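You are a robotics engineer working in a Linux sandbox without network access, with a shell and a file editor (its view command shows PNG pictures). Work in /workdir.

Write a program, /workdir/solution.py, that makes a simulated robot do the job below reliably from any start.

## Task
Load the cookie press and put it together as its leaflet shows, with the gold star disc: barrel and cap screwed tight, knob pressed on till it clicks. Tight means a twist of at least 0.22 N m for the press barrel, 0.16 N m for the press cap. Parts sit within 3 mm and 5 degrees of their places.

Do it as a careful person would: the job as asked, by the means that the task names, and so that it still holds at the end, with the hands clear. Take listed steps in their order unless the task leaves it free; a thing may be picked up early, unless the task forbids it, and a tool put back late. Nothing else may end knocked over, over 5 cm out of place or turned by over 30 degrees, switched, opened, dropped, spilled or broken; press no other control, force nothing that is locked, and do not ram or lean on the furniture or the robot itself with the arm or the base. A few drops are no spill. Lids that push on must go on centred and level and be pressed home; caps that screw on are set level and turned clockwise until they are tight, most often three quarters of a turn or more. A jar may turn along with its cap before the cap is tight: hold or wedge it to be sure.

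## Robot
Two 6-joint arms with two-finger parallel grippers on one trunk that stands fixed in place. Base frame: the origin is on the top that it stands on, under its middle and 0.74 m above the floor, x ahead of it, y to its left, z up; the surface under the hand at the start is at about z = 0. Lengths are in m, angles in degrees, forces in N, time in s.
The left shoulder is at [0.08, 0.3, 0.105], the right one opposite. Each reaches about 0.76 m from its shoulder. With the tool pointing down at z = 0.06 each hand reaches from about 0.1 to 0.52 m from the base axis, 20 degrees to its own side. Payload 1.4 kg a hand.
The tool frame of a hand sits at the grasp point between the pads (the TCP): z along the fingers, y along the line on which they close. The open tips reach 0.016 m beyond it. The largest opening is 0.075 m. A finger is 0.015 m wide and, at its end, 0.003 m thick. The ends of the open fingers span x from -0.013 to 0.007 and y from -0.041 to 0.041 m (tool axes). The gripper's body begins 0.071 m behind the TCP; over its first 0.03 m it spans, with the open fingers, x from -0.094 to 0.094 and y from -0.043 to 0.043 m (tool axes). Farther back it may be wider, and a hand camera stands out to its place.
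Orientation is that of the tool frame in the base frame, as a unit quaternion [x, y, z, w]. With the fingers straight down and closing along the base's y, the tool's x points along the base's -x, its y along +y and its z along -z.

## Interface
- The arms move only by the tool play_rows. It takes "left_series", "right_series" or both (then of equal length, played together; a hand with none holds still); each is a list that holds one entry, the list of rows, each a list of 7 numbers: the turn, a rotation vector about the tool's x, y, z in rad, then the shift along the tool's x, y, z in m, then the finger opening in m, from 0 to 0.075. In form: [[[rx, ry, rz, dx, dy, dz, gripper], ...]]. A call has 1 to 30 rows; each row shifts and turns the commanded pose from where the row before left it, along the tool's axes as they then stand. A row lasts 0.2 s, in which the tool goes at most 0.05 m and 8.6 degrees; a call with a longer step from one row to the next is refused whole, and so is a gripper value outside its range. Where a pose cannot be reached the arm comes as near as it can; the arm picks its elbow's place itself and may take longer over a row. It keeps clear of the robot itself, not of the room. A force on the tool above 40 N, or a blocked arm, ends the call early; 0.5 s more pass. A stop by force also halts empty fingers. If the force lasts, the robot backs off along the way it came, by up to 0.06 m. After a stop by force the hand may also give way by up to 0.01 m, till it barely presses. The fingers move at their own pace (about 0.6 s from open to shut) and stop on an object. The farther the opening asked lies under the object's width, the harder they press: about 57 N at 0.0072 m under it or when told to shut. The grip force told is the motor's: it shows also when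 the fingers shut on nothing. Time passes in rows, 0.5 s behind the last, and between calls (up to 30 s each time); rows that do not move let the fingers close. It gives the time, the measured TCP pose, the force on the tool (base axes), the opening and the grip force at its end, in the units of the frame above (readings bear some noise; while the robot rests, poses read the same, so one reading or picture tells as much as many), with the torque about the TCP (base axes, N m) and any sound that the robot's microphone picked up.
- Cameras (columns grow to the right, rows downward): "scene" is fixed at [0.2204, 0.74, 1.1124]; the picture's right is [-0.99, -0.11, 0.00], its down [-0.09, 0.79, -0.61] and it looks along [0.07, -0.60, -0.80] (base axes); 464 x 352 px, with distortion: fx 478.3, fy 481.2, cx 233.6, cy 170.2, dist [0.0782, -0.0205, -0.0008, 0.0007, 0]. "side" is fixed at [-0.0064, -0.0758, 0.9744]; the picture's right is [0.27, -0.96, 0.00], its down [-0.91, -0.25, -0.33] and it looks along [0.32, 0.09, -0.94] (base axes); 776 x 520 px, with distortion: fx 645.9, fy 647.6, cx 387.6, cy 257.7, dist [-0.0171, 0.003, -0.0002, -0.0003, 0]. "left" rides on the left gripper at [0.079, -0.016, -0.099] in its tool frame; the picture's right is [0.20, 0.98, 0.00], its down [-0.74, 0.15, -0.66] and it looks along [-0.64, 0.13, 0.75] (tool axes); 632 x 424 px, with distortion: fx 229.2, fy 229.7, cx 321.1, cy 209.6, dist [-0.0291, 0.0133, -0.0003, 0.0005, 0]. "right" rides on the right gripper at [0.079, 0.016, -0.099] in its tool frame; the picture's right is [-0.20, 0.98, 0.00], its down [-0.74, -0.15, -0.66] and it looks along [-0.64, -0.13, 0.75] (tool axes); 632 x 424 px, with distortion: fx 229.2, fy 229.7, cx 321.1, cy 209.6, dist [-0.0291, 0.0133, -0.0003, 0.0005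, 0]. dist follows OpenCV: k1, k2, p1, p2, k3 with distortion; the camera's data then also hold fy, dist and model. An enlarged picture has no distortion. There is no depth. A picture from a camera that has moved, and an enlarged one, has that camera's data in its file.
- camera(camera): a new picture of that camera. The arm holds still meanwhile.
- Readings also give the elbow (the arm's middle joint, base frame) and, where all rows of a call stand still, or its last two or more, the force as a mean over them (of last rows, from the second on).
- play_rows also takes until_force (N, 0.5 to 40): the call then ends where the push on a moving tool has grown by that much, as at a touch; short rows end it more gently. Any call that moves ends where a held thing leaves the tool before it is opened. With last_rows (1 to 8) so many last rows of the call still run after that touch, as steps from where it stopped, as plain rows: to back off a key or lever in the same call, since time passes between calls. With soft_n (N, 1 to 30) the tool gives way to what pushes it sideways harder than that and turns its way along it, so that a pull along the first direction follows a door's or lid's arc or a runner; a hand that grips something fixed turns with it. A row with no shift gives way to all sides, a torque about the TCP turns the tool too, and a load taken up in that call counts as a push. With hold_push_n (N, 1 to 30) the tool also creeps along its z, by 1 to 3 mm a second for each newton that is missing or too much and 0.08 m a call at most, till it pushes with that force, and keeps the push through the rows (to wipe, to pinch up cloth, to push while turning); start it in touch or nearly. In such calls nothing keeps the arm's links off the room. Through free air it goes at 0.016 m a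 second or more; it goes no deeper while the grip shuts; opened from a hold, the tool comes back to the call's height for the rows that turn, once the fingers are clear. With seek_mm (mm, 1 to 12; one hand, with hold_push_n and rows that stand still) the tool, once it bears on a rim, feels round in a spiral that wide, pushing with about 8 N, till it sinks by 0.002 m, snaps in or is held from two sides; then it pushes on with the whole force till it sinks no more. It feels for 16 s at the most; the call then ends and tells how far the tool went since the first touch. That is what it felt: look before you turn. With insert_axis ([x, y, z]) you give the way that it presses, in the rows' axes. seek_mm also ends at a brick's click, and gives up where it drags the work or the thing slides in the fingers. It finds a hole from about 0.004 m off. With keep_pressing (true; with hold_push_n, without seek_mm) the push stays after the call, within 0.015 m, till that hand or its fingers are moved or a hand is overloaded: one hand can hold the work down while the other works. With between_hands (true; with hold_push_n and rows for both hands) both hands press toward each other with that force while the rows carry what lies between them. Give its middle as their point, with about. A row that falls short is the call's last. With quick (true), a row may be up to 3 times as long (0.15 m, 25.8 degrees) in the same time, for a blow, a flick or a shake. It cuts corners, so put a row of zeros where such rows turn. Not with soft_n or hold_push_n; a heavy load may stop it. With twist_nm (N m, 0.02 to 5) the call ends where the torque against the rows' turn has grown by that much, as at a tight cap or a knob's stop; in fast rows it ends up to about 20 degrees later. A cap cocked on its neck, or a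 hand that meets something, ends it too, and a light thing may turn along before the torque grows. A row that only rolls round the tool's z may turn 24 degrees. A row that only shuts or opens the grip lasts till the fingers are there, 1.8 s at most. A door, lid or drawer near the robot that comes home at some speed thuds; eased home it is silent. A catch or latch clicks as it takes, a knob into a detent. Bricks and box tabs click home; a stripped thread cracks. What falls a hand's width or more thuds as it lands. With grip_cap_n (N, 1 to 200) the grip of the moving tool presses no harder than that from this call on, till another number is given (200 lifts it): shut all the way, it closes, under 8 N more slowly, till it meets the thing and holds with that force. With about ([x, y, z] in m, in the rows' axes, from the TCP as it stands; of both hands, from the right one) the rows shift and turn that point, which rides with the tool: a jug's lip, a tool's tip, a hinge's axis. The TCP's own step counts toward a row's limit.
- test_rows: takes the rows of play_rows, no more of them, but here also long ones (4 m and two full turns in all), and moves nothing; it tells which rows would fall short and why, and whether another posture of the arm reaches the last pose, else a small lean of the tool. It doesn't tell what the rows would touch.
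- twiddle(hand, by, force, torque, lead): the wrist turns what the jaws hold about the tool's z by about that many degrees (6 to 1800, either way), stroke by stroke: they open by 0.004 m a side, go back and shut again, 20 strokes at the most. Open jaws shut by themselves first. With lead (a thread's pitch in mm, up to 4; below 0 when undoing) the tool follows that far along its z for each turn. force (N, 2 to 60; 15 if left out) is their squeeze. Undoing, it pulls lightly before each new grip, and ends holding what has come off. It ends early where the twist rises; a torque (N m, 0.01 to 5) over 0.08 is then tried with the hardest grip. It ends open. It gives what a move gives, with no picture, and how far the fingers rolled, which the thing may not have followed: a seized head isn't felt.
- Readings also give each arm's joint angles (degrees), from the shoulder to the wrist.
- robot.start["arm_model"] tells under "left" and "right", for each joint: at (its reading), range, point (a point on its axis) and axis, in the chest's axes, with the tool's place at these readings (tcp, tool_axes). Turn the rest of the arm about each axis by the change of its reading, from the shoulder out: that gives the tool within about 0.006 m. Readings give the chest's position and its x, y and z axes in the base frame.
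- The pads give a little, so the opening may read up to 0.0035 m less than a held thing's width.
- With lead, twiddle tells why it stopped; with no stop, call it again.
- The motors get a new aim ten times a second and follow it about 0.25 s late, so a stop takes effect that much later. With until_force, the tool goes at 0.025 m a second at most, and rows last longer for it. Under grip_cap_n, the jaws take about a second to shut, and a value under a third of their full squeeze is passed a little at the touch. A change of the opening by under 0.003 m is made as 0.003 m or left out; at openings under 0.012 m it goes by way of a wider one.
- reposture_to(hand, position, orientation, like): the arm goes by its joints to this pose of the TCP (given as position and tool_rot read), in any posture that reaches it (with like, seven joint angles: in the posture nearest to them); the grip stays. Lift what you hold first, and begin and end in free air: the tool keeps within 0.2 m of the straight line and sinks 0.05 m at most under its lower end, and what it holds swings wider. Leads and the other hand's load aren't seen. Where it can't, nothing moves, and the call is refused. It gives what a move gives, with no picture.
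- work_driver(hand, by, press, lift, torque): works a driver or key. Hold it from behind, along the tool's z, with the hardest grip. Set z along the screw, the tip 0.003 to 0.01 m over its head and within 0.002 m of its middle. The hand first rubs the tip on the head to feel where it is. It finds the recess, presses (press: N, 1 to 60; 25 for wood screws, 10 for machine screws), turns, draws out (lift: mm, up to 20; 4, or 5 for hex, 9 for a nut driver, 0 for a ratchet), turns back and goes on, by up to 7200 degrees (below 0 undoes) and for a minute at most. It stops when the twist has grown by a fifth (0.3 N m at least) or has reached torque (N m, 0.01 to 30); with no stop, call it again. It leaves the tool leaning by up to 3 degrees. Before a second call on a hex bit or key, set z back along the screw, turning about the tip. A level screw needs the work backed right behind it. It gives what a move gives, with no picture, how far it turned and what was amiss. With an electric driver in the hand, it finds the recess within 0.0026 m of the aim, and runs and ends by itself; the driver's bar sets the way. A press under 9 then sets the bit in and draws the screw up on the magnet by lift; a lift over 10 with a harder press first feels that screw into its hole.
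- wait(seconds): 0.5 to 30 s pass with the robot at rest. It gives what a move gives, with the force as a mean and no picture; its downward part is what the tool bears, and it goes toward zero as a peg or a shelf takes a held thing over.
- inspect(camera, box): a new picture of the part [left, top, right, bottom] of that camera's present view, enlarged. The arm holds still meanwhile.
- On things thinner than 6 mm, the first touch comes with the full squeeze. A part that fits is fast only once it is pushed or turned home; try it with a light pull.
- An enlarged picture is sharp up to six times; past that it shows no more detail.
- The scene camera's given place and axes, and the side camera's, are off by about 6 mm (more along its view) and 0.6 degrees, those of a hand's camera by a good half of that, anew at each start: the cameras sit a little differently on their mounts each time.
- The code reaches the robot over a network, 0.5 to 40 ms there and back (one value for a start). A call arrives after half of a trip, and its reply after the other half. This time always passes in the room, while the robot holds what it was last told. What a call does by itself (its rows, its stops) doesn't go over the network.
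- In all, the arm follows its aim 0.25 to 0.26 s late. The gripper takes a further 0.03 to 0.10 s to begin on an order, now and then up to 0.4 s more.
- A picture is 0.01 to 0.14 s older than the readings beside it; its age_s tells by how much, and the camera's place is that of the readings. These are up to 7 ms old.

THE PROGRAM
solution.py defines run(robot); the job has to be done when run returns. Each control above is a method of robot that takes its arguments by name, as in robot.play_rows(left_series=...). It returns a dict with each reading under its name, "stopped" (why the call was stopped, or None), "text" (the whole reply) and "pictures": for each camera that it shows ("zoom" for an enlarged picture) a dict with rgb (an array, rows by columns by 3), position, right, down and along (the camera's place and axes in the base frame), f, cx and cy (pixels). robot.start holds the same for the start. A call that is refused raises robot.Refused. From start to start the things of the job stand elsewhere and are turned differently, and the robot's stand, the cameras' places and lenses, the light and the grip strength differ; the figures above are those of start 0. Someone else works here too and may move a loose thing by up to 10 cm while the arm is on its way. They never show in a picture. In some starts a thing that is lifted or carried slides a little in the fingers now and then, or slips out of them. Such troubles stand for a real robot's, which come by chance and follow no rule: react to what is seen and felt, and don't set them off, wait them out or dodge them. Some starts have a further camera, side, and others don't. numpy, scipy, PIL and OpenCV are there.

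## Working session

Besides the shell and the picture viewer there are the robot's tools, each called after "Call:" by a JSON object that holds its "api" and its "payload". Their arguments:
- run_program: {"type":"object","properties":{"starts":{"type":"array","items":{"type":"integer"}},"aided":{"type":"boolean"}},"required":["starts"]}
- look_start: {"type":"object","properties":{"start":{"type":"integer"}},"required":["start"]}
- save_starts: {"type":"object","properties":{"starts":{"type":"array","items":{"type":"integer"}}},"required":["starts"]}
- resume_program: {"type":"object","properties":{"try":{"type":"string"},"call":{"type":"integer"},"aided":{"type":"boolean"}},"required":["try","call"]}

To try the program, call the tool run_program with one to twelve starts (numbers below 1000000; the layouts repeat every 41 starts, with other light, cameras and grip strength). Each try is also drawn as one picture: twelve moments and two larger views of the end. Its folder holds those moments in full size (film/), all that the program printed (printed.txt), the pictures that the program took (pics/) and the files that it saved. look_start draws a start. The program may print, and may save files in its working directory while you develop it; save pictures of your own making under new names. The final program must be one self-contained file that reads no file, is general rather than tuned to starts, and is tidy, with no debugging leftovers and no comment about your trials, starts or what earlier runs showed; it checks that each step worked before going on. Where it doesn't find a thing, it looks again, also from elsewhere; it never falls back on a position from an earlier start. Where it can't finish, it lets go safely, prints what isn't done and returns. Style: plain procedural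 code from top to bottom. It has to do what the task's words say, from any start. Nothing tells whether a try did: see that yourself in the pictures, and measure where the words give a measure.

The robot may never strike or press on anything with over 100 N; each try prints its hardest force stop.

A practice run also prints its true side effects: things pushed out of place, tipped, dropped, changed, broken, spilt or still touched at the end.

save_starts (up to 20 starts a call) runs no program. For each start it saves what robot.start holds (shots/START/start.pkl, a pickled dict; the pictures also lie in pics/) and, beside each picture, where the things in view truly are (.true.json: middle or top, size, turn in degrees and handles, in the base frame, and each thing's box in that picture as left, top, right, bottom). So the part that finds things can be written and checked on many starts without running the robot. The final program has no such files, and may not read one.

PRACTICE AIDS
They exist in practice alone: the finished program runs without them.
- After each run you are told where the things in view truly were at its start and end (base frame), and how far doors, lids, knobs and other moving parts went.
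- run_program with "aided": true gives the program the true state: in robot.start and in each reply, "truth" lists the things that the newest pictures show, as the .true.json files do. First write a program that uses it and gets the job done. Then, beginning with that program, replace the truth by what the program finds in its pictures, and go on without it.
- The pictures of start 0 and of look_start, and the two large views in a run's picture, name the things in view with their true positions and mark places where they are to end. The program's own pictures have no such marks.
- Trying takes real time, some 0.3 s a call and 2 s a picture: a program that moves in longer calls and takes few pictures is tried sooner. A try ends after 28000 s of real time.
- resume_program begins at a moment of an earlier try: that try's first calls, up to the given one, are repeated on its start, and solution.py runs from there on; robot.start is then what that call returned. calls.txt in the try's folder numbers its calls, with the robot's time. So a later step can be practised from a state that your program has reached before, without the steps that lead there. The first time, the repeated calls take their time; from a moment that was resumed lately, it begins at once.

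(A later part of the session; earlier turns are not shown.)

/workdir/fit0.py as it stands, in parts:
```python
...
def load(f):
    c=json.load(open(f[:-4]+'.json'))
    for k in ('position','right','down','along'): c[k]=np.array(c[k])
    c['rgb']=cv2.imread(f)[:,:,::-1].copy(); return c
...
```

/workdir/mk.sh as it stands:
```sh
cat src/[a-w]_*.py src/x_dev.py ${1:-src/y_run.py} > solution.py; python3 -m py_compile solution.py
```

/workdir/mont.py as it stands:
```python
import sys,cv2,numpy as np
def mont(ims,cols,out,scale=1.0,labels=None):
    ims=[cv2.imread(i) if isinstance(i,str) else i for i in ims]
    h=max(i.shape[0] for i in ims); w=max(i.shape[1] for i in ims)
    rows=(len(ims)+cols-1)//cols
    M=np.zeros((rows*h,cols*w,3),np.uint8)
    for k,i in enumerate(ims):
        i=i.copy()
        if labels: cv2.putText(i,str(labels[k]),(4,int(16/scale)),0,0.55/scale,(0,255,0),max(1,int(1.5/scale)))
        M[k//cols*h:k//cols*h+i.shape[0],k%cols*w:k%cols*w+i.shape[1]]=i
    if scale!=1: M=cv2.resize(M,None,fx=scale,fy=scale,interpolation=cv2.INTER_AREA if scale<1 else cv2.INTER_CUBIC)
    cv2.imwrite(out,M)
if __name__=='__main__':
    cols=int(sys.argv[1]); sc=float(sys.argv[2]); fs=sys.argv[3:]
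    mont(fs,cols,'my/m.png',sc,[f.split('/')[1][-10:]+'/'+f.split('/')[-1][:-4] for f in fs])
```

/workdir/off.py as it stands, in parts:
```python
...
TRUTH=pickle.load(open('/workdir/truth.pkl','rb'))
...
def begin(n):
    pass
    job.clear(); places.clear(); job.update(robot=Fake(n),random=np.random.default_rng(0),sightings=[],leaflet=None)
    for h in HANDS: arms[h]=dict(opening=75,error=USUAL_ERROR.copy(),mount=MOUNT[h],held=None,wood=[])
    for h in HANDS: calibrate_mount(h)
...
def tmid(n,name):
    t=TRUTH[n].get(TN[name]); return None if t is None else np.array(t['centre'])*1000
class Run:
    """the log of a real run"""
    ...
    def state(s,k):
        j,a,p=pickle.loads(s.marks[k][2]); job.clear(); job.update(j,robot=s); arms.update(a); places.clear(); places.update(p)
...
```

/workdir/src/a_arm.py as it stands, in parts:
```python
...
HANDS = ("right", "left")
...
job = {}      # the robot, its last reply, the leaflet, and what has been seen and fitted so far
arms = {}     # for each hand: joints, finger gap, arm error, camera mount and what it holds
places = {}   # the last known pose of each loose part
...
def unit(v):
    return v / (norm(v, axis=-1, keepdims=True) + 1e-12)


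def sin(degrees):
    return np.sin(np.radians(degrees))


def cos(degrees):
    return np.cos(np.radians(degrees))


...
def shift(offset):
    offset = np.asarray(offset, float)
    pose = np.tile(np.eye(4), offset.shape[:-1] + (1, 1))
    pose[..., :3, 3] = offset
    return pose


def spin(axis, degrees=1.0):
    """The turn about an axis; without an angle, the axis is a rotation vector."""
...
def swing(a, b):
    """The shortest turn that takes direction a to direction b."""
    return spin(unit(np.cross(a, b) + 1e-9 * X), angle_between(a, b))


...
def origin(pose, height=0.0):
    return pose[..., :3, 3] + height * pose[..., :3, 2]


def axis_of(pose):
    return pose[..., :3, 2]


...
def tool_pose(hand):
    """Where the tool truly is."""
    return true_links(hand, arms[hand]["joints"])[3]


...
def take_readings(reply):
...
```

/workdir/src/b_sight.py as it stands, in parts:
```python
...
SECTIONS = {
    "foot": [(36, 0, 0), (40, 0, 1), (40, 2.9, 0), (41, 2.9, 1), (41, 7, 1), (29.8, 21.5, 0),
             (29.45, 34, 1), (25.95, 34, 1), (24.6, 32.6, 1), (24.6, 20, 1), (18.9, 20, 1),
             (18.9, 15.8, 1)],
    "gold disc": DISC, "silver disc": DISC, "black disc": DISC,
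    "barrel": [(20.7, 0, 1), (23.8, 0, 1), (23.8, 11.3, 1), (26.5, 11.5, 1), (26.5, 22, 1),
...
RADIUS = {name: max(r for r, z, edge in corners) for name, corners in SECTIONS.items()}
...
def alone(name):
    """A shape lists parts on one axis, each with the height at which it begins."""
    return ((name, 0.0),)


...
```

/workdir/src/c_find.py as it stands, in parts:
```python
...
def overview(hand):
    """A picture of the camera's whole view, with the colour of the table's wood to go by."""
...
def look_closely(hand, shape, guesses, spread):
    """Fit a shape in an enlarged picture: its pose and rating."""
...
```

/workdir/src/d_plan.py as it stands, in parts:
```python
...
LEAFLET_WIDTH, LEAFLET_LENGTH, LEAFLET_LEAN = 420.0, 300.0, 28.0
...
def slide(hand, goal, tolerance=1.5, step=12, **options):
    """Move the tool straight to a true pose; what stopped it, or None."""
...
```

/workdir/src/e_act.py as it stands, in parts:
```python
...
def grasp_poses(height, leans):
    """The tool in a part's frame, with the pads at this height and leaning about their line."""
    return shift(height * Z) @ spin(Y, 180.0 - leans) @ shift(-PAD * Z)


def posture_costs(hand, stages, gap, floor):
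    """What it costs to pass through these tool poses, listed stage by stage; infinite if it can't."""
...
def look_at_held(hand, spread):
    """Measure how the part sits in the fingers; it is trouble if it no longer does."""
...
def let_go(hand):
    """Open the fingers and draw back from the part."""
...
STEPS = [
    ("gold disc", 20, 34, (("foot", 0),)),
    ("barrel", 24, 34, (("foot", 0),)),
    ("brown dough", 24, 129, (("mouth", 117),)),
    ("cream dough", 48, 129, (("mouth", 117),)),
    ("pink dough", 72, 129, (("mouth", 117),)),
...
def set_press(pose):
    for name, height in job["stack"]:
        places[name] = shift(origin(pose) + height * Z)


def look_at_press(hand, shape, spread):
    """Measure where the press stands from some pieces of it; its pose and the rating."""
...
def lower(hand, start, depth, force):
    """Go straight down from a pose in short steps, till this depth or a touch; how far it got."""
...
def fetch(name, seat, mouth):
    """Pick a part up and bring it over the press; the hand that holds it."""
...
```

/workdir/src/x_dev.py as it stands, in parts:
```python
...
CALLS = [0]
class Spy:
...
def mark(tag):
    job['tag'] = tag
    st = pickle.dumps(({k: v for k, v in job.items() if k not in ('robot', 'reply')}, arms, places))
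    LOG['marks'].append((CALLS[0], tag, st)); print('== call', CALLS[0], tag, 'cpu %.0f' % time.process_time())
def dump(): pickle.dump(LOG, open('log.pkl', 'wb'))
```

```bash
cd /workdir && cat src/e_act.py; cat src/x_dev.py; cat src/y_run.py; cat off.py
```

```text
# ---------------------------------------------------------------- picking up

# For each part: the heights at which it may be gripped, its width there, and the squeeze in N.
GRIPS = {
    "gold disc": ((8.5, 10), 45.6, 20),
    "barrel": ((72, 82), 47, 25),
    "brown dough": ((20, 22, 15), 39, 3.5),
    "cream dough": ((20, 22, 15), 39, 3.5),
    "pink dough": ((20, 22, 15), 39, 3.5),
    "plunger": ((58, 48, 32), 11, 30),
    "cap": ((12, 14), 56.9, 30),
    "collar": ((12, 14), 26, 20),
    "knob": ((20, 22, 24), 38, 45),
}
EITHER_WAY_UP = ("gold disc", "brown dough", "cream dough", "pink dough", "collar")
PAD = 8.0          # from the tool's origin to the middle of the pads
STAND_OFF = 45.0   # how far back the hand stands to look before and after it grips
LEANS = np.array([-60, -52, -45, -38, -30, -20, -10, 0, 10, 17, 24, 31, 38, 45, 52, 60, 68])
ROLLS = np.arange(0.0, 360.0, 10.0)


def opening_for(name):
    return min(75.0, GRIPS[name][1] + 18)


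def grasp_poses(height, leans):
    """The tool in a part's frame, with the pads at this height and leaning about their line."""
    return shift(height * Z) @ spin(Y, 180.0 - leans) @ shift(-PAD * Z)


def posture_costs(hand, stages, gap, floor):
    """What it costs to pass through these tool poses, listed stage by stage; infinite if it can't."""
    joints = joints_for(hand, np.array(stages))
    slack = np.minimum(joint_room(joints), np.nan_to_num(joints[..., 2]) - 30).min(axis=0)
    costs = np.full(slack.shape, np.inf)
    usable = slack > 4
    if usable.any():
        joints = joints[:, usable]
        room = room_around(hand, joints, gap, floor).min(axis=0)
        awkward = ((joints[0] - [0, 20, 90, 55, 0, 0]) / [120, 70, 90, 110, 70, 130]) ** 2
        costs[usable] = np.where(room.min(axis=-1) > 0, np.exp(-room / 6).sum(axis=-1) / 2
                                 + 8 / slack[usable] + awkward.sum(axis=-1), np.inf)
    return costs


def pick_costs(hand, name, picks):
    floor = BOARD_TOP if lowest_point(name, places[name]) > BOARD_TOP - 3 else 0.0
    stages = [picks, picks @ shift(-STAND_OFF * Z), shift(STAND_OFF * Z) @ picks]
    tips = origin(picks, 16)[..., 2] - 7 * abs(picks[..., 2, 0]) - GRIPS[name][1] / 2 * abs(picks[..., 2, 1])
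    return (posture_costs(hand, stages, opening_for(name), floor) + 3 * (tips < BOARD_TOP + 1.5)
            + 6 * picks[..., 2, 1] ** 2 + job["spoilt"].get((hand, name), 0) * job["random"].uniform(0, 3, tips.shape))


def plan_grasp(name, goals, goal_costs, rise, floor):
    """The best hand, grasp and goal for taking a part to one of these poses, or None."""
    poses = [places[name]]
    if name in EITHER_WAY_UP:
        poses.append(places[name] @ shift(LENGTH[name] * Z) @ spin(X, 180))
    poses = np.concatenate([pose @ spin(Z, ROLLS) for pose in poses if axis_of(pose)[2] > -0.5 or len(poses) == 1])
    best, plan = np.inf, None
    for hand in HANDS:
        for rank, height in enumerate(GRIPS[name][0]):
            grasps = grasp_poses(height, LEANS)
            picks = pick_costs(hand, name, poses @ grasps[:, None])
            possible = np.isfinite(picks).any(axis=1)
            if not possible.any():
                continue
            grasps, picks, puts = grasps[possible], picks[possible], goals @ grasps[possible, None]
            stages = [puts, puts @ shift(-STAND_OFF * Z), shift(rise * Z) @ puts]
            puts = posture_costs(hand, stages, opening_for(name), floor) + goal_costs
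            costs = picks.min(axis=1) + puts.min(axis=1) + ((LEANS[possible] - 22) / 40) ** 2 + rank
            k = costs.argmin()
            if costs[k] < best:
                best, plan = costs[k], (hand, poses[picks[k].argmin()], grasps[k], goals[puts[k].argmin()])
    print("  plan", name, plan and (plan[0], joints_for(plan[0], plan[1] @ plan[2]).round(), joints_for(plan[0], plan[3] @ plan[2]).round(), round(angle_between(axis_of(plan[2]), -Z))), round(best, 1))  # DEV
    return plan


def nearest_like(pose, reference):
    """The same pose of a round part, rolled about its axis to be as near the reference as can be."""
    return shift(origin(pose)) @ swing(axis_of(reference), axis_of(pose)) @ shift(-origin(reference)) @ reference


def search(name, first_hand):
    """Find a part again: from where this hand is, then from the views over the table."""
    last = origin(places.pop(name)) if name in places else np.array([330.0, 0.0, 0.0])
    views = [(hand, posture(hand, view)) for hand in HANDS for view in VIEWS]
    eyes = [true_links(hand, joints)[3] @ MOUNT[hand] @ spin(X, 20) for hand, joints in views]
    order = np.argsort([angle_between(axis_of(eye), last - origin(eye)) + norm(last - origin(eye)) / 8 for eye in eyes])
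    best, best_rating = None, 0.0
    for hand, joints in [(first_hand, None)] + [views[k] for k in order]:
        if joints is not None:
            if clearance(hand, joints, arms[hand]["gap"]) < 15:
                continue
            travel(hand, joints)
        for pose, rating in detect(without_leaflet(overview(hand)), name):
            if rating > best_rating and is_resting(name, pose) and not is_taken(name, pose):
                best, best_rating = pose, rating
        if best_rating > 0.62:
            break
    if best is None:
        raise Trouble(f"the {name} is nowhere to be seen")
    places[name] = best


def look_at_held(hand, spread):
    """Measure how the part sits in the fingers; it is trouble if it no longer does."""
    name, grasp = arms[hand]["held"]
    if abs(arms[hand]["gap"] + 1.5 - GRIPS[name][1]) > 4.5:
        raise Trouble(f"the {name} is not in the fingers")
    pose, rating = look_closely(hand, alone(name), tool_pose(hand) @ grasp, spread)
    print("  held", name, round(rating, 2), origin(inv(tool_pose(hand)) @ pose), axis_of(inv(tool_pose(hand)) @ pose), "was", origin(grasp), "gap", arms[hand]["gap"])  # DEV
    if rating > 0.4:
        arms[hand]["held"] = name, nearest_like(inv(tool_pose(hand)) @ pose, grasp)
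    return tool_pose(hand) @ arms[hand]["held"][1]


def pick_up(name, hand, pose, grasp):
    """Grip a part as planned and lift it; False if it is no longer where the plan had it."""
    travel(hand, joints_for(hand, pose @ grasp @ shift(-STAND_OFF * Z)))
    set_fingers(hand, opening_for(name))
    for spread, distance in (((4, 6), 24), ((2, 3), 0)):
        seen, rating = look_closely(hand, alone(name), pose, spread)
        print("  see", name, round(rating, 2), origin(seen) - origin(pose), round(angle_between(axis_of(seen), axis_of(pose)), 1))  # DEV
        if rating < 0.48:
            slide(hand, pose @ grasp @ shift(-1.5 * STAND_OFF * Z), 5)
            search(name, hand)
            return False
        places[name] = seen = nearest_like(seen, pose)
        if norm(origin(seen) - origin(pose)) > 12 or angle_between(axis_of(seen), axis_of(pose)) > 12:
            return False
        pose = seen
        if slide(hand, pose @ grasp @ shift(-distance * Z), 1.0, until_force=15):
            raise Trouble(f"the fingers met something on the way to the {name}")
    set_fingers(hand, 0, GRIPS[name][2])
    arms[hand]["held"] = name, inv(tool_pose(hand)) @ places.pop(name)
    slide(hand, shift(STAND_OFF * Z) @ tool_pose(hand), 4)
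    look_at_held(hand, (2, 5))
    return True


def let_go(hand):
    """Open the fingers and draw back from the part."""
    name, grasp = arms[hand]["held"]
    places[name], arms[hand]["held"] = tool_pose(hand) @ grasp, None
    set_fingers(hand, GRIPS[name][1] + 3, GRIPS[name][2])
    set_fingers(hand, opening_for(name))
    slide(hand, tool_pose(hand) @ shift(-STAND_OFF * Z), 4)


# ---------------------------------------------------------------- building the press

# The leaflet's steps: the part, the height of its seat, the height at which it first meets the
# press, and the pieces of the press that it is aimed by.
STEPS = [
    ("gold disc", 20, 34, (("foot", 0),)),
    ("barrel", 24, 34, (("foot", 0),)),
    ("brown dough", 24, 129, (("mouth", 117),)),
    ("cream dough", 48, 129, (("mouth", 117),)),
    ("pink dough", 72, 129, (("mouth", 117),)),
    ("plunger", 96, 129, (("mouth", 117),)),
    ("cap", 117, 179, (("mouth", 117), ("rod", 148))),
    ("collar", 133, 179, (("cap", 117), ("rod", 148))),
    ("knob", 168, 179, (("cap", 117), ("collar", 133), ("rod", 148))),
]


def set_press(pose):
    for name, height in job["stack"]:
        places[name] = shift(origin(pose) + height * Z)


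def look_at_press(hand, shape, spread):
    """Measure where the press stands from some pieces of it; its pose and the rating."""
    low, high, radius = extent(shape)
    picture = close_up(hand, origin(places["foot"], (low + high) / 2), np.hypot(radius, (high - low) / 2) + 2 * spread + 4)
    if picture is None:
        return places["foot"], 0.0
    if arms[hand]["held"]:
        name, grasp = arms[hand]["held"]
        for r, z, edge in [(RADIUS[name], 0, 0)]:
            rings = [(r * cos(a), r * sin(a), z) for r, z, edge in SECTIONS[name] for a in range(0, 360, 20)]
        cover(picture, apply(tool_pose(hand) @ grasp, np.array(rings)))
    return fit_shape(picture, shape, places["foot"], (spread, 0.7))


def aim(hand, shape, level, tolerance, spread=2.0):
    """Bring the held part onto the press's axis, with its lower face at this height."""
    for attempt in range(6):
        held = look_at_held(hand, (1, 1.5))
        press, rating = look_at_press(hand, shape, spread)
        if rating < 0.35:
            raise Trouble("the press is not where it was")
        top = extent(shape)[1]
        set_press(shift(origin(press, top) - top * Z))
        axis = unit(axis_of(press) + Z)
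        error = origin(press, top) + (level - top) * axis - origin(held)
        print("  aim", level, round(rating, 2), error, round(angle_between(axis_of(held), axis), 2), "press", origin(places["foot"]), np.degrees(axis_of(press)[:2]))  # DEV
        goal = shift(origin(held) + error) @ swing(axis_of(held), axis) @ shift(-origin(held)) @ tool_pose(hand)
        if norm(error[:2]) < tolerance and abs(error[2]) < 2 and angle_between(axis_of(held), axis) < 1:
            break
        slide(hand, goal, 0.4)
        spread = 1.0
    return goal


def lower(hand, start, depth, force):
    """Go straight down from a pose in short steps, till this depth or a touch; how far it got."""
    for down in np.linspace(0, depth, int(depth / 3) + 2)[1:]:
        reply = play(hand, rows_through(hand, [joints_for(hand, shift(-down * Z) @ start)], 3), until_force=force)
        reached = origin(start)[2] - origin(tool_pose(hand))[2]
        print("  lower %.1f %.1f" % (down, reached), (origin(tool_pose(hand)) - origin(start))[:2], reply[hand + "_ft_force"], reply["stopped"])  # DEV
        if reply["stopped"] or reached < down - 4:
            break
    return reached


def fetch(name, seat, mouth):
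    """Pick a part up and bring it over the press; the hand that holds it."""
    for _ in range(4):
        if name not in places:
            search(name, job["busy"])
        lowest = max(seat, mouth - 4) if name not in ("cap", "collar", "plunger") else seat + 3
        goals = shift(origin(places["foot"]) + (lowest + 6 * (name == "gold disc") + 2) * Z) @ spin(Z, ROLLS)
        plan = plan_grasp(name, goals, 0, mouth + 25 - lowest, BOARD_TOP)
        if plan is None:
            raise Trouble(f"no hand can take the {name}")
        hand, pose, grasp, goal = plan
        if pick_up(name, hand, pose, grasp):
            hover = shift((mouth + 22 - origin(goal)[2] + origin(places["foot"])[2]) * Z) @ goal
            travel(hand, joints_for(hand, hover @ inv(arms[hand]["held"][1])))
            return hand
    raise Trouble(f"the {name} could not be picked up")


def finger_reach(hand):
    """The height, on the held part's axis, of the lowest corner of the fingers."""
    tips = np.array([(x, 0, 16) for x in (-7, 7)])
    return apply(inv(arms[hand]["held"][1]), tips)[:, 2].min()


# ---- development only
import pickle, time, traceback
np.set_printoptions(precision=2, suppress=True, linewidth=200)
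LOG = {"pics": [], "plays": [], "marks": []}
CALLS = [0]
class Spy:
    def __init__(s, r): s.r = r; s.start = r.start; s.Refused = r.Refused
    def __getattr__(s, k):
        f = getattr(s.r, k)
        def g(**kw):
            CALLS[0] += 1; r = f(**kw)
            if k == 'inspect':
                z = r['pictures']['zoom']; h = kw['camera']
                LOG['pics'].append(dict(call=CALLS[0], hand=h, box=kw['box'], q=arms[h]['joints'], gap=arms[h]['gap'], f=z['f'], cx=z['cx'], cy=z['cy'], tag=job.get('tag')))
            else:
                LOG['plays'].append((CALLS[0], k, kw, {a: b for a, b in r.items() if a != 'pictures'}))
                if r.get('stopped') or 'short' in r.get('text', '') and k != 'test_rows': print('  [%d] %s | %s' % (CALLS[0], r.get('stopped'), r['text'].split('time:')[0][:160].replace('\n', ' ')))
            return r
        return g
def mark(tag):
    job['tag'] = tag
    st = pickle.dumps(({k: v for k, v in job.items() if k not in ('robot', 'reply')}, arms, places))
    LOG['marks'].append((CALLS[0], tag, st)); print('== call', CALLS[0], tag, 'cpu %.0f' % time.process_time())
def dump(): pickle.dump(LOG, open('log.pkl', 'wb'))
def run(robot):
    begin(Spy(robot))
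    try:
        survey(); print({k:int(v) for k,v in place_sighted_parts().items()}); set_press(places['foot']); mark('surveyed')
        name,seat,mouth,shape=STEPS[0]
        hand=fetch(name,seat,mouth); aim(hand,shape,mouth+12,1.5,4); g=aim(hand,shape,mouth+5,0.7)
        lower(hand,g,5+finger_reach(hand)-1,10); let_go(hand); job['stack'].append((name,seat)); set_press(places['foot']); overview(hand); mark('disc')
        name,seat,mouth,shape=STEPS[1]
        hand=fetch(name,seat,mouth); aim(hand,shape,mouth+12,1.5,4); g=aim(hand,shape,mouth+3,0.6); mark('barrel over')
        lower(hand,g,16,10); mark('barrel down'); look_at_held(hand,(1,1)); let_go(hand); overview(hand); print(look_closely(hand,alone('barrel'),places['barrel'],(1,1))); mark('barrel')
    except Exception: print(traceback.format_exc())
    dump()
# offline harness: fake robot that serves pictures from a collected survey
import os; os.environ['OMP_NUM_THREADS']='1'; os.environ['OPENBLAS_NUM_THREADS']='1'
import pickle,glob,sys,time,re
for f in sorted(glob.glob('/workdir/src/[a-w]_*.py')): exec(compile(open(f).read(),f,'exec'))
from mont import mont
cv2.setNumThreads(1)
np.set_printoptions(precision=2,suppress=True,linewidth=200)
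TRUTH=pickle.load(open('/workdir/truth.pkl','rb'))
TRUTH[7]['plunger knob']=TRUTH[7].get('plunger knob')
TRUTH[23]['cookie press leaflet']=dict(centre=[.502,-.195,.133],yaw=-91,tilt=0)
TN={'foot':'cookie press foot','gold disc':'gold star disc','silver disc':'silver sun disc','black disc':'black cross disc','barrel':'press barrel','brown dough':'brown dough round','cream dough':'cream dough round','pink dough':'pink dough round','plunger':'press plunger','cap':'press cap','collar':'orange stop collar','knob':'plunger knob'}
DATA={int(re.findall(r'start(\d+)',d)[0]):d for d in glob.glob('/workdir/runs/01[01]_start*/')}
class Fake:
    def __init__(s,n):
        s.L=pickle.load(open(DATA[n]+'log.pkl','rb')); s.F=sorted(glob.glob(DATA[n]+'pics/*zoom.png')); s.n=0
    def at(s,h,tag):
        s.i=[i for i,l in enumerate(s.L) if l['hand']==h and l['tag']==tag][0]; l=s.L[s.i]; arms[h].update(joints=l['q'],gap=l['gap']); s.mos=None
    def fing(s,h,g):
        s.i=[i for i,l in enumerate(s.L) if l['hand']==h and l['tag']=='fing'][(75,30,0).index(g)]; l=s.L[s.i]; arms[h].update(joints=l['q'],gap=l['gap'])
    def im(s,i): return cv2.imread(s.F[i])[:,:,::-1]
    def warp(s,i,f,cx,cy,size):
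        l=s.L[i]; k=f/l['f']; M=np.array([[k,0,cx-k*l['cx']],[0,k,cy-k*l['cy']]])
        im=np.float32(s.im(i)); return cv2.warpAffine(im,M,size,flags=cv2.INTER_CUBIC,borderMode=cv2.BORDER_REPLICATE),cv2.warpAffine(np.ones(im.shape[:2],np.float32),M,size,borderValue=0)
    def inspect(s,camera,box):
        l=s.L[s.i]; s.n+=1
        if list(box)==l['box']: return {'pictures':{'zoom':dict(rgb=s.im(s.i),f=l['f'],cx=l['cx'],cy=l['cy'])}}
        if s.mos is None:
            g=(450,642,416,(1264,842)); w,_=s.warp(s.i,*g); acc=w*1e-3; ws=1e-3
            for k in range(1,5):
                t,m=s.warp(s.i+k,*g); m=m[...,None]; t=t*((w*m).sum((0,1))/(t*m).sum((0,1))); acc=acc+t*m; ws=ws+m
            s.mos=acc/ws
        w,h=box[2]-box[0],box[3]-box[1]; k=min(632/w,424/h,3.5); f=229*k; cx=(321-box[0])*k; cy=(210-box[1])*k; z=f/450
        im=cv2.warpAffine(s.mos,np.array([[z,0,cx-z*642],[0,z,cy-z*416]]),(int(w*k),int(h*k)),flags=cv2.INTER_CUBIC,borderMode=cv2.BORDER_REPLICATE)
        return {'pictures':{'zoom':dict(rgb=np.uint8(np.clip(im,0,255)),f=f,cx=cx,cy=cy)}}
def set_fingers(h,g,force=0): job['robot'].fing(h,g)
def begin(n):
    pass
    job.clear(); places.clear(); job.update(robot=Fake(n),random=np.random.default_rng(0),sightings=[],leaflet=None)
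    for h in HANDS: arms[h]=dict(opening=75,error=USUAL_ERROR.copy(),mount=MOUNT[h],held=None,wood=[])
    for h in HANDS: calibrate_mount(h)
def draw(pic,shape,pose,im=None,col=(0,255,0)):
    im=np.uint8(pic['rgb'][:,:,::-1]).copy() if im is None else im
    pose,out,up=facing(pose,pic['eye']); P,T,v=contour(shape,float(out),float(up),2.0)
    for p in project(pic,apply(pose,P[v])):
        if abs(p).max()<5000: cv2.circle(im,(int(p[0]*16),int(p[1]*16)),12,col,-1,cv2.LINE_AA,4)
    return im
def tmid(n,name):
    t=TRUTH[n].get(TN[name]); return None if t is None else np.array(t['centre'])*1000
class Run:
    """the log of a real run"""
    def __init__(s,d):
        s.d=glob.glob(f'/workdir/runs/{d}*/')[0]; L=pickle.load(open(s.d+'log.pkl','rb')); s.pics,s.plays,s.marks=L['pics'],L['plays'],L['marks']; s.F=sorted(glob.glob(s.d+'pics/*zoom.png'),key=lambda f:int(os.path.basename(f).split('_')[0])); s.n=int(re.findall(r'start(\d+)',s.d)[0])%41
    def state(s,k):
        j,a,p=pickle.loads(s.marks[k][2]); job.clear(); job.update(j,robot=s); arms.update(a); places.clear(); places.update(p)
    def inspect(s,camera,box):
        l=s.pics[s.i]; return {'pictures':{'zoom':dict(rgb=cv2.imread(s.F[s.i])[:,:,::-1],f=l['f'],cx=l['cx'],cy=l['cy'])}}
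    def pic(s,i):
        s.i=i; l=s.pics[i]; arms[l['hand']].update(joints=l['q'],gap=l['gap'])
        return overview(l['hand']) if l['box']==list(WHOLE_VIEW) else take_picture(l['hand'])
    def wides(s): return [i for i,l in enumerate(s.pics) if l['box']==list(WHOLE_VIEW)]
```

```bash
cd /workdir; sed -i 's#runs/{d}\*/#runs/{d}/#' off.py; sh mk.sh; wc -l solution.py
```

```text
1244 solution.py
```

View /workdir/start0/pics/000_scene.png

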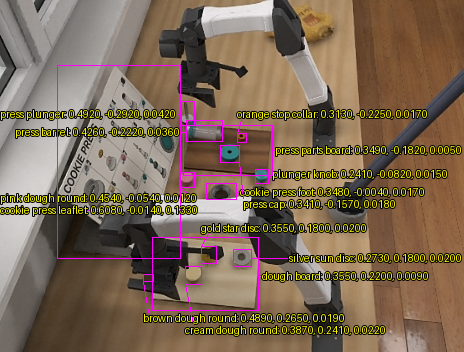

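Call:
{"api": "run_program", "payload": {"starts": [0]}}

```text
start 0: the program ran to its end; ended at 202 s after 267 calls; force stops 0; side effects: press barrel is still touched; picture: runs/013_start0/film.png
truly, at the start (base frame, m): cookie press foot middle [0.348, -0.004, 0.017], turned -41.0 degrees; gold star disc middle [0.355, 0.18, 0.02], turned -90.0 degrees; brown dough round middle [0.489, 0.265, 0.019], turned -69.0 degrees; cream dough round middle [0.387, 0.241, 0.022], turned -175.0 degrees; pink dough round middle [0.454, -0.054, 0.012], turned -29.0 degrees; press plunger middle [0.492, -0.292, 0.042], turned 124.0 degrees; orange stop collar middle [0.313, -0.225, 0.017], turned -96.0 degrees; press barrel middle [0.426, -0.222, 0.036], turned 176.0 degrees; press cap middle [0.341, -0.157, 0.018], turned 19.0 degrees; plunger knob middle [0.241, -0.082, 0.015], turned 135.0 degrees; dough board middle [0.355, 0.22, 0.009], turned -90.0 degrees; black cross disc middle [0.437, 0.18, 0.02], turned -90.0 degrees; press parts board middle [0.349, -0.182, 0.005], turned -90.0 degrees; silver sun disc middle [0.273, 0.18, 0.02], turned -90.0 degrees; cookie press leaflet middle [0.608, -0.014, 0.133], turned -92.0 degrees
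truly, at the end (base frame, m): cookie press foot middle [0.348, -0.004, 0.017], turned -41.0 degrees; gold star disc middle [0.348, -0.004, 0.022], turned -84.0 degrees; brown dough round middle [0.489, 0.265, 0.019], turned -69.0 degrees; cream dough round middle [0.387, 0.241, 0.022], turned -175.0 degrees; pink dough round middle [0.453, -0.046, 0.012], turned -28.0 degrees; press plunger middle [0.492, -0.292, 0.042], turned 124.0 degrees; orange stop collar middle [0.313, -0.225, 0.017], turned -96.0 degrees; press barrel middle [0.349, -0.004, 0.109], turned -12.0 degrees; press cap middle [0.341, -0.157, 0.018], turned 19.0 degrees; plunger knob middle [0.241, -0.082, 0.015], turned 135.0 degrees; press parts board middle [0.349, -0.182, 0.005], turned -90.0 degrees; silver sun disc middle [0.273, 0.18, 0.02], turned -90.0 degrees; black cross disc middle [0.437, 0.18, 0.02], turned -90.0 degrees; dough board middle [0.355, 0.22, 0.009], turned -90.0 degrees; cookie press leaflet middle [0.608, -0.014, 0.133], turned -92.0 degrees; yellow t-shirt middle [0.147, -0.794, 0.026], its own corners (two of the hem, then the upper outer ends) [[0.033, -0.815, 0.002], [0.114, -0.815, 0.001], [0.165, -0.737, 0.004], [0.151, -0.799, 0.027]], the middle of its top edge [0.058, -0.759, 0.004], 23% lying open
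{'cap': 6, 'gold disc': 7, 'foot': 6, 'collar': 5, 'pink dough': 3, 'brown dough': 3, 'cream dough': 3, 'barrel': 3, 'knob': 3, 'plunger': 2, 'black disc': 6, 'silver disc': 5}
== call 152 surveyed cpu 34
  plan gold disc ('left', array([-20.,   8., 118.,  39.,  14.,  32.]), array([-45.,  25.,  89.,  47.,   5.,   0.]), 17) 3.1
  see gold disc 0.79 [-4.52  1.83  5.05] 2.2
  see gold disc 0.76 [0.06 0.35 0.23] 0.1
  held gold disc 0.83 [ 0.85  0.5  15.76] [-0.28 -0.01 -0.96] was [ 1.47  0.77 15.21] gap 45.1
  held gold disc 0.79 [ 0.88  0.5  15.69] [-0.28 -0.01 -0.96] was [ 0.85  0.5  15.76] gap 45.1
  aim 46 0.75 [  0.47  -0.6  -10.54] 0.25 press [347.99  -6.41   0.82] [-0.16  0.06]
  held gold disc 0.79 [ 1.07  0.49 15.45] [-0.28 -0.01 -0.96] was [ 0.88  0.5  15.69] gap 45.1
  aim 46 0.74 [ 0.49 -0.09 -0.13] 0.23 press [348.    -6.06   1.01] [-0.18 -0.01]
  held gold disc 0.79 [ 1.1   0.48 15.4 ] [-0.28 -0.01 -0.96] was [ 1.07  0.49 15.45] gap 45.1
  aim 39 0.75 [ 0.53 -0.07 -7.15] 0.27 press [347.99  -6.01   1.03] [-0.19  0.02]
  held gold disc 0.77 [ 1.23  0.44 15.24] [-0.28 -0.01 -0.96] was [ 1.1   0.48 15.4 ] gap 45.1
  aim 39 0.73 [ 0.97 -0.06  1.14] 0.31 press [349.34  -5.19   1.57] [-0.33  0.  ]
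  held gold disc 0.78 [ 1.32  0.43 15.1 ] [-0.29 -0.01 -0.96] was [ 1.23  0.44 15.24] gap 45.1
  aim 39 0.73 [-0.37  0.02 -0.19] 0.18 press [349.11  -4.83   1.3 ] [-0.22  0.05]
  lower 1.5 0.7 [ 0.52 -0.32] [1.2, -1.0, 0.4] None
== call 213 disc cpu 38
  plan barrel ('right', array([ 19.,  -4., 139.,   1.,  17.,  12.]), array([ 24.,  24.,  97.,  54., -46.,  92.]), 45) 7.1
  see barrel 0.27 [ -2.75 -15.51 -15.32] 10.8
  plan barrel ('left', array([-56.,  37.,  85.,  25., -35., -59.]), array([-23.,  24.,  98.,  53.,  49., -99.]), 45) 7.4
  see barrel 0.6 [-6.17  0.24  0.87] 5.0
  see barrel 0.7 [-0.2   0.56  6.93] 3.5
  held barrel 0.75 [-49.61   0.73  58.82] [ 0.7  -0.   -0.71] was [-49.91   0.01  58.81] gap 47.0
  held barrel 0.71 [-50.04   0.64  59.15] [ 0.7  -0.   -0.71] was [-49.61   0.73  58.82] gap 47.0
Traceback (most recent call last):
  File "solution.py", line 1241, in run
    hand=fetch(name,seat,mouth); aim(hand,shape,mouth+12,1.5,4); g=aim(hand,shape,mouth+3,0.6); mark('barrel over')
                                 ~~~^^^^^^^^^^^^^^^^^^^^^^^^^^^
  File "solution.py", line 1160, in aim
    raise Trouble("the press is not where it was")
<run_path>.Trouble: the press is not where it was
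```

View /workdir/runs/013_start0/film.png

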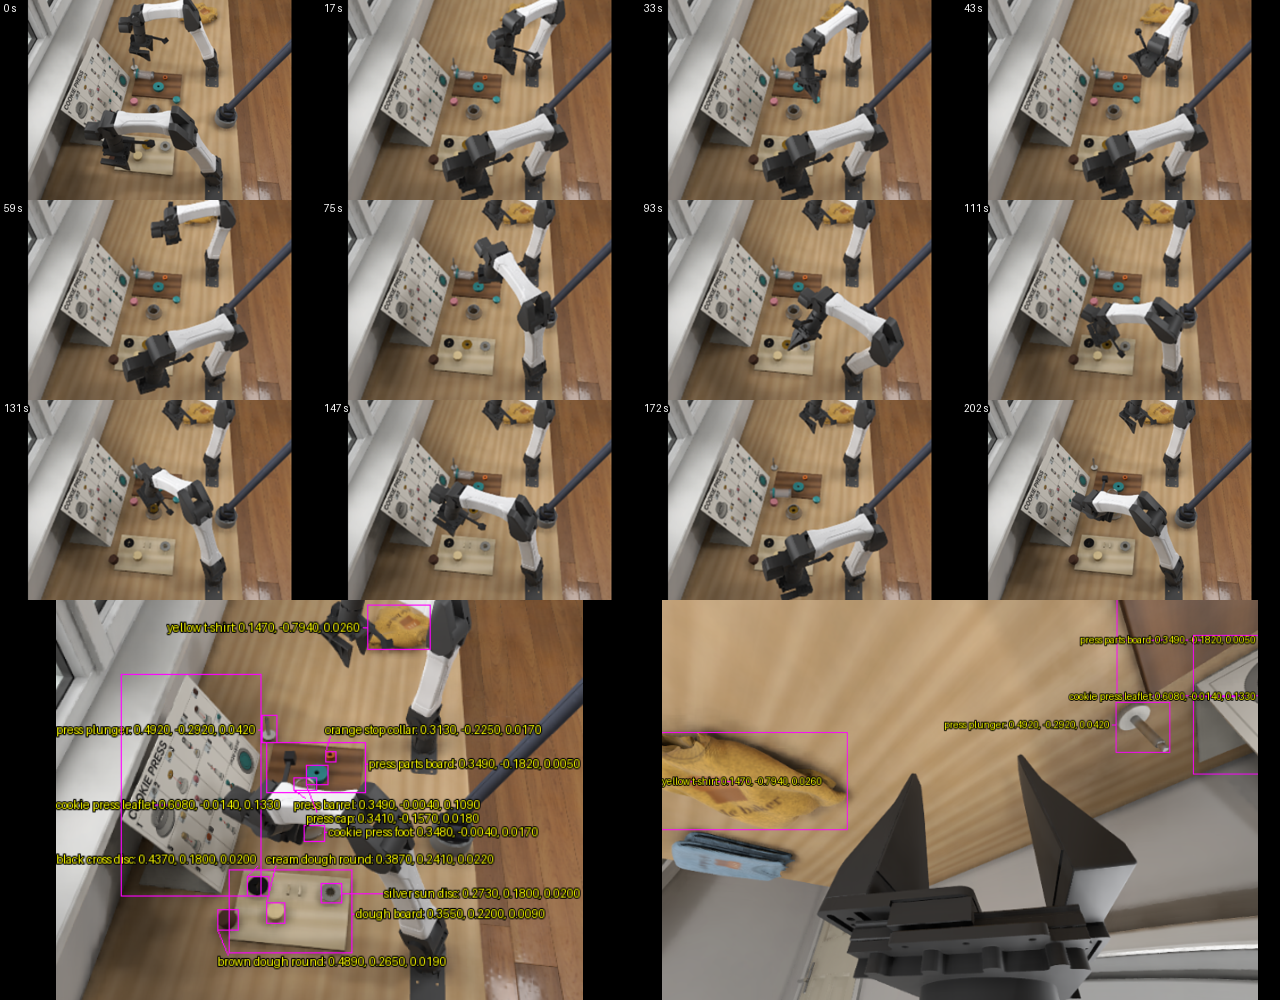

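```bash
cd /workdir; ls runs/013_start0 runs/013_start0/film; ls runs/013_start0/pics/*.png | tail -22; cat mont.py; tail -5 runs/013_start0/calls.txt | cut -c1-200
```

```text
runs/013_start0:
calls.txt
film
film.png
log.pkl
pics
printed.txt
solution.py

runs/013_start0/film:
00_0s.png
01_17s.png
02_33s.png
03_43s.png
04_59s.png
05_75s.png
06_93s.png
07_111s.png
08_131s.png
09_147s.png
10_172s.png
11_202s.png
runs/013_start0/pics/209_zoom.png
runs/013_start0/pics/210_zoom.png
runs/013_start0/pics/211_zoom.png
runs/013_start0/pics/222_zoom.png
runs/013_start0/pics/223_zoom.png
runs/013_start0/pics/228_zoom.png
runs/013_start0/pics/229_zoom.png
runs/013_start0/pics/237_zoom.png
runs/013_start0/pics/249_zoom.png
runs/013_start0/pics/251_zoom.png
runs/013_start0/pics/254_zoom.png
runs/013_start0/pics/255_zoom.png
runs/013_start0/pics/257_zoom.png
runs/013_start0/pics/260_zoom.png
runs/013_start0/pics/261_zoom.png
runs/013_start0/pics/269_zoom.png
runs/013_start0/pics/270_zoom.png
runs/013_start0/pics/276_zoom.png
runs/013_start0/pics/280_zoom.png
runs/013_start0/pics/290_zoom.png
runs/013_start0/pics/296_zoom.png
runs/013_start0/pics/297_zoom.png
import sys,cv2,numpy as np
def mont(ims,cols,out,scale=1.0,labels=None):
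    ims=[cv2.imread(i) if isinstance(i,str) else i for i in ims]
    h=max(i.shape[0] for i in ims); w=max(i.shape[1] for i in ims)
    rows=(len(ims)+cols-1)//cols
    M=np.zeros((rows*h,cols*w,3),np.uint8)
    for k,i in enumerate(ims):
        i=i.copy()
        if labels: cv2.putText(i,str(labels[k]),(4,int(16/scale)),0,0.55/scale,(0,255,0),max(1,int(1.5/scale)))
        M[k//cols*h:k//cols*h+i.shape[0],k%cols*w:k%cols*w+i.shape[1]]=i
    if scale!=1: M=cv2.resize(M,None,fx=scale,fy=scale,interpolation=cv2.INTER_AREA if scale<1 else cv2.INTER_CUBIC)
    cv2.imwrite(out,M)
if __name__=='__main__':
    cols=int(sys.argv[1]); sc=float(sys.argv[2]); fs=sys.argv[3:]
    mont(fs,cols,'my/m.png',sc,[f.split('/')[1][-10:]+'/'+f.split('/')[-1][:-4] for f in fs])
263 200.1 s play_rows
264 200.8 s play_rows
265 201.6 s play_rows
266 201.6 s inspect
267 201.9 s inspect
```

```bash
cd /workdir && d=runs/013_start0/pics; python3 mont.py 4 0.5 $d/222_zoom.png $d/223_zoom.png $d/237_zoom.png $d/251_zoom.png $d/260_zoom.png $d/261_zoom.png $d/269_zoom.png $d/276_zoom.png $d/280_zoom.png $d/290_zoom.png $d/296_zoom.png $d/297_zoom.png
```

```text
(no output)
```

View /workdir/my/m.png

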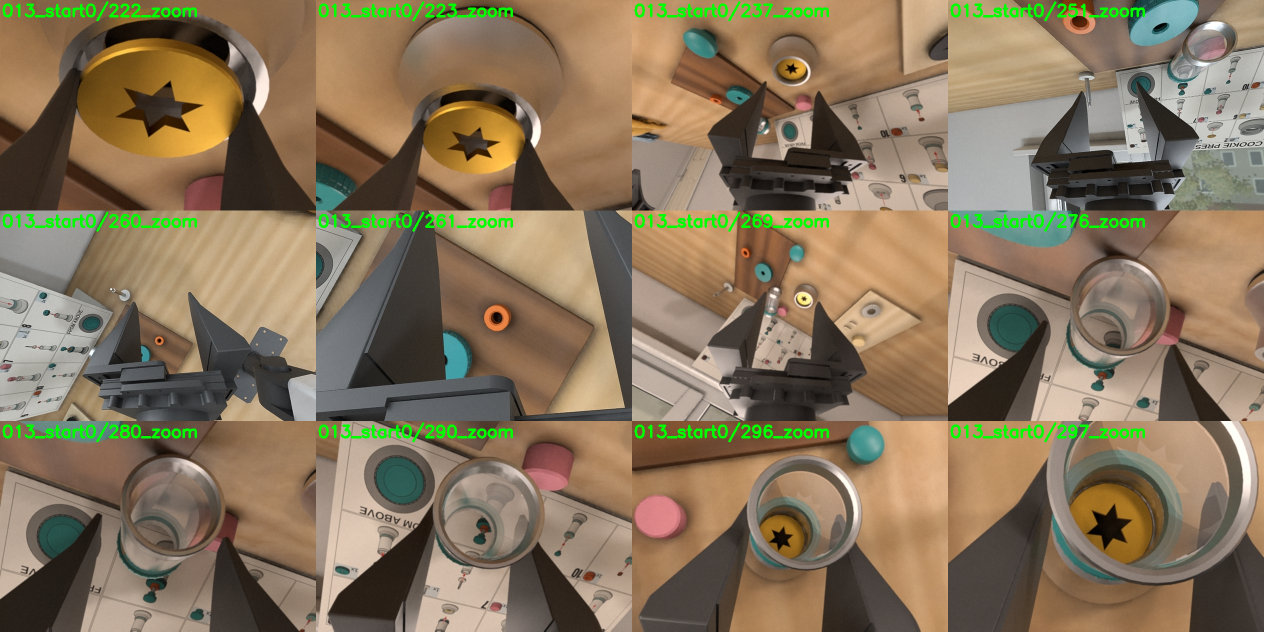

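```bash
cd /workdir && cat >> src/x_dev.py <<'E'
def restore(robot, run, tag):
    L = pickle.load(open('/workdir/runs/%s/log.pkl' % run, 'rb')); c, _, st = [m for m in L['marks'] if m[1] == tag][-1]
    j, a, p = pickle.loads(st); begin(Spy(robot)); job.update(j); arms.update(a); places.update(p); CALLS[0] = c; take_readings(robot.start)
def show(hand, tag=''):
    r = job['reply']; T = tool_pose(hand)
    print('   ', tag, 'tcp', origin(T), 'F', r.get(hand + '_mean force', r[hand + '_ft_force']), 'M', r[hand + '_wrist_torque'], 'gap %.1f' % arms[hand]['gap'], 'grip', r[hand + '_grasp_force'], '|', r['text'].split('time:')[0][:230].replace('\n', ' '))
E
cat > t11.py <<'E'
exec(open('/workdir/off.py').read())
R=Run('013_start0'); R.state(0)
rolls=np.arange(0,360,10.)
for n in range(31):
    t=TRUTH[n]; f=tmid(n,'foot'); 
    if f is None: continue
    places.clear(); lf=t['cookie press leaflet']; c=np.array(lf['centre'])*1000
    job['leaflet']=shift([c[0],c[1],0])@spin(Z,lf['yaw']+90)@shift([-75,0,0])@spin(Y,LEAFLET_LEAN)
    out=[]
    for h in HANDS:
        for lean in (10,17,24,31,40):
            T=shift([f[0],f[1],125])@spin(Z,rolls)@grasp_poses(0,np.array(lean))
            c=posture_costs(h,[T,shift(15*Z)@T],75,10); ok=np.isfinite(c)
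            best=max(len(s) for s in ''.join('1' if o else '0' for o in np.r_[ok,ok]).split('0'))
            out.append(10*best)
    print(n,f[:2],out[:5],out[5:])
print(job['leaflet'][:3,3]); R.state(0); print(job['leaflet'][:3,3])
E
python3 t11.py
```

```text
0 [348.  -4.] [60, 140, 140, 150, 160] [100, 140, 160, 160, 160]
1 [310. -78.] [190, 180, 170, 170, 160] [0, 110, 140, 140, 150]
2 [338.  23.] [0, 130, 140, 150, 150] [160, 160, 160, 160, 160]
3 [387.  31.] [0, 60, 120, 130, 140] [90, 140, 150, 150, 150]
4 [372.  39.] [0, 70, 120, 130, 140] [130, 150, 160, 160, 160]
5 [315. -41.] [160, 160, 160, 160, 160] [80, 140, 150, 150, 160]
6 [393. -17.] [0, 110, 130, 150, 150] [0, 100, 130, 140, 150]
7 [246. -68.] [210, 190, 180, 170, 170] [120, 150, 160, 160, 160]
8 [259. -31.] [190, 180, 180, 170, 160] [170, 170, 170, 170, 160]
9 [283.  -7.] [160, 160, 160, 160, 160] [180, 170, 170, 170, 160]
10 [327. -54.] [160, 170, 170, 160, 160] [0, 120, 140, 150, 150]
11 [278. -62.] [200, 180, 180, 170, 160] [90, 140, 150, 150, 150]
12 [ 349. -110.] [180, 180, 170, 170, 160] [0, 0, 80, 120, 140]
13 [375.  26.] [0, 80, 120, 140, 140] [110, 150, 150, 150, 150]
14 [255. -96.] [210, 190, 180, 170, 160] [0, 120, 140, 150, 150]
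15 [325.  39.] [0, 120, 140, 150, 150] [180, 180, 170, 170, 160]
16 [221. -41.] [210, 190, 180, 170, 170] [180, 180, 170, 160, 160]
17 [324. -58.] [170, 170, 170, 160, 160] [0, 120, 140, 150, 150]
18 [356.  22.] [0, 110, 130, 140, 150] [130, 150, 160, 160, 160]
19 [ 258. -111.] [210, 190, 180, 170, 160] [0, 100, 140, 140, 150]
20 [310. -94.] [190, 190, 170, 170, 170] [0, 90, 120, 140, 150]
21 [337.  57.] [0, 90, 120, 140, 140] [190, 170, 170, 170, 170]
22 [315. -59.] [180, 180, 170, 160, 160] [0, 120, 140, 150, 160]
23 [ 265. -173.] [210, 190, 180, 170, 160] [0, 0, 0, 100, 120]
24 [382.   4.] [0, 100, 130, 140, 140] [0, 130, 150, 150, 150]
25 [394. -61.] [80, 140, 150, 160, 160] [0, 0, 100, 120, 140]
26 [322.  -5.] [120, 150, 150, 160, 150] [140, 160, 160, 160, 160]
27 [342. -50.] [150, 160, 160, 160, 160] [0, 110, 130, 150, 150]
28 [ 377. -156.] [180, 180, 180, 160, 160] [0, 0, 0, 0, 80]
29 [324. -60.] [170, 170, 170, 170, 160] [0, 120, 140, 150, 150]
30 [283.  13.] [140, 160, 160, 160, 160] [190, 180, 170, 170, 170]
[481.   0.   0.]
[515.15 -12.9    0.  ]
```

```bash
cd /workdir && python3 - <<'E'
import re
s=open('src/e_act.py').read()
s=s.replace("""        for r, z, edge in [(RADIUS[name], 0, 0)]:
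            rings = [(r * cos(a), r * sin(a), z) for r, z, edge in SECTIONS[name] for a in range(0, 360, 20)]
""","""        rings = [(r * cos(a), r * sin(a), z) for r, z, edge in SECTIONS[name] for a in range(0, 360, 20)]
""")
open('src/e_act.py','w').write(s)
E
cat > e6.py <<'E'
def run(robot):
    restore(robot,'013_start0','disc')
    try:
        name,seat,mouth,shape=STEPS[1]
        hand=fetch(name,seat,mouth)
        over=tool_pose(hand); aside=unit(over[:3,0]*[1,1,0])
        for d in (-60,):
            slide(hand,shift(d*aside)@over,2)
            press,rating=look_at_press(hand,shape,4); print(d,rating,origin(press)); set_press(shift(origin(press,34)-34*Z))
        mark('seen')
        for lev in (mouth+10,mouth+3):
            held=look_at_held(hand,(1,1.5)); g=shift(origin(places['foot'],lev))@swing(axis_of(held),Z)@shift(-origin(held))@tool_pose(hand)
            slide(hand,g,0.4); show(hand)
        look_at_press(hand,shape,2)
        mark('barrel over')
        lower(hand,g,16,10); mark('barrel down'); print(origin(look_at_held(hand,(1,1)))); let_go(hand); overview(hand); print(look_closely(hand,alone('barrel'),places['barrel'],(1,1))); mark('barrel')
    except Exception: print(traceback.format_exc())
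    dump()
E
sh mk.sh e6.py
```

```text
(no output)
```

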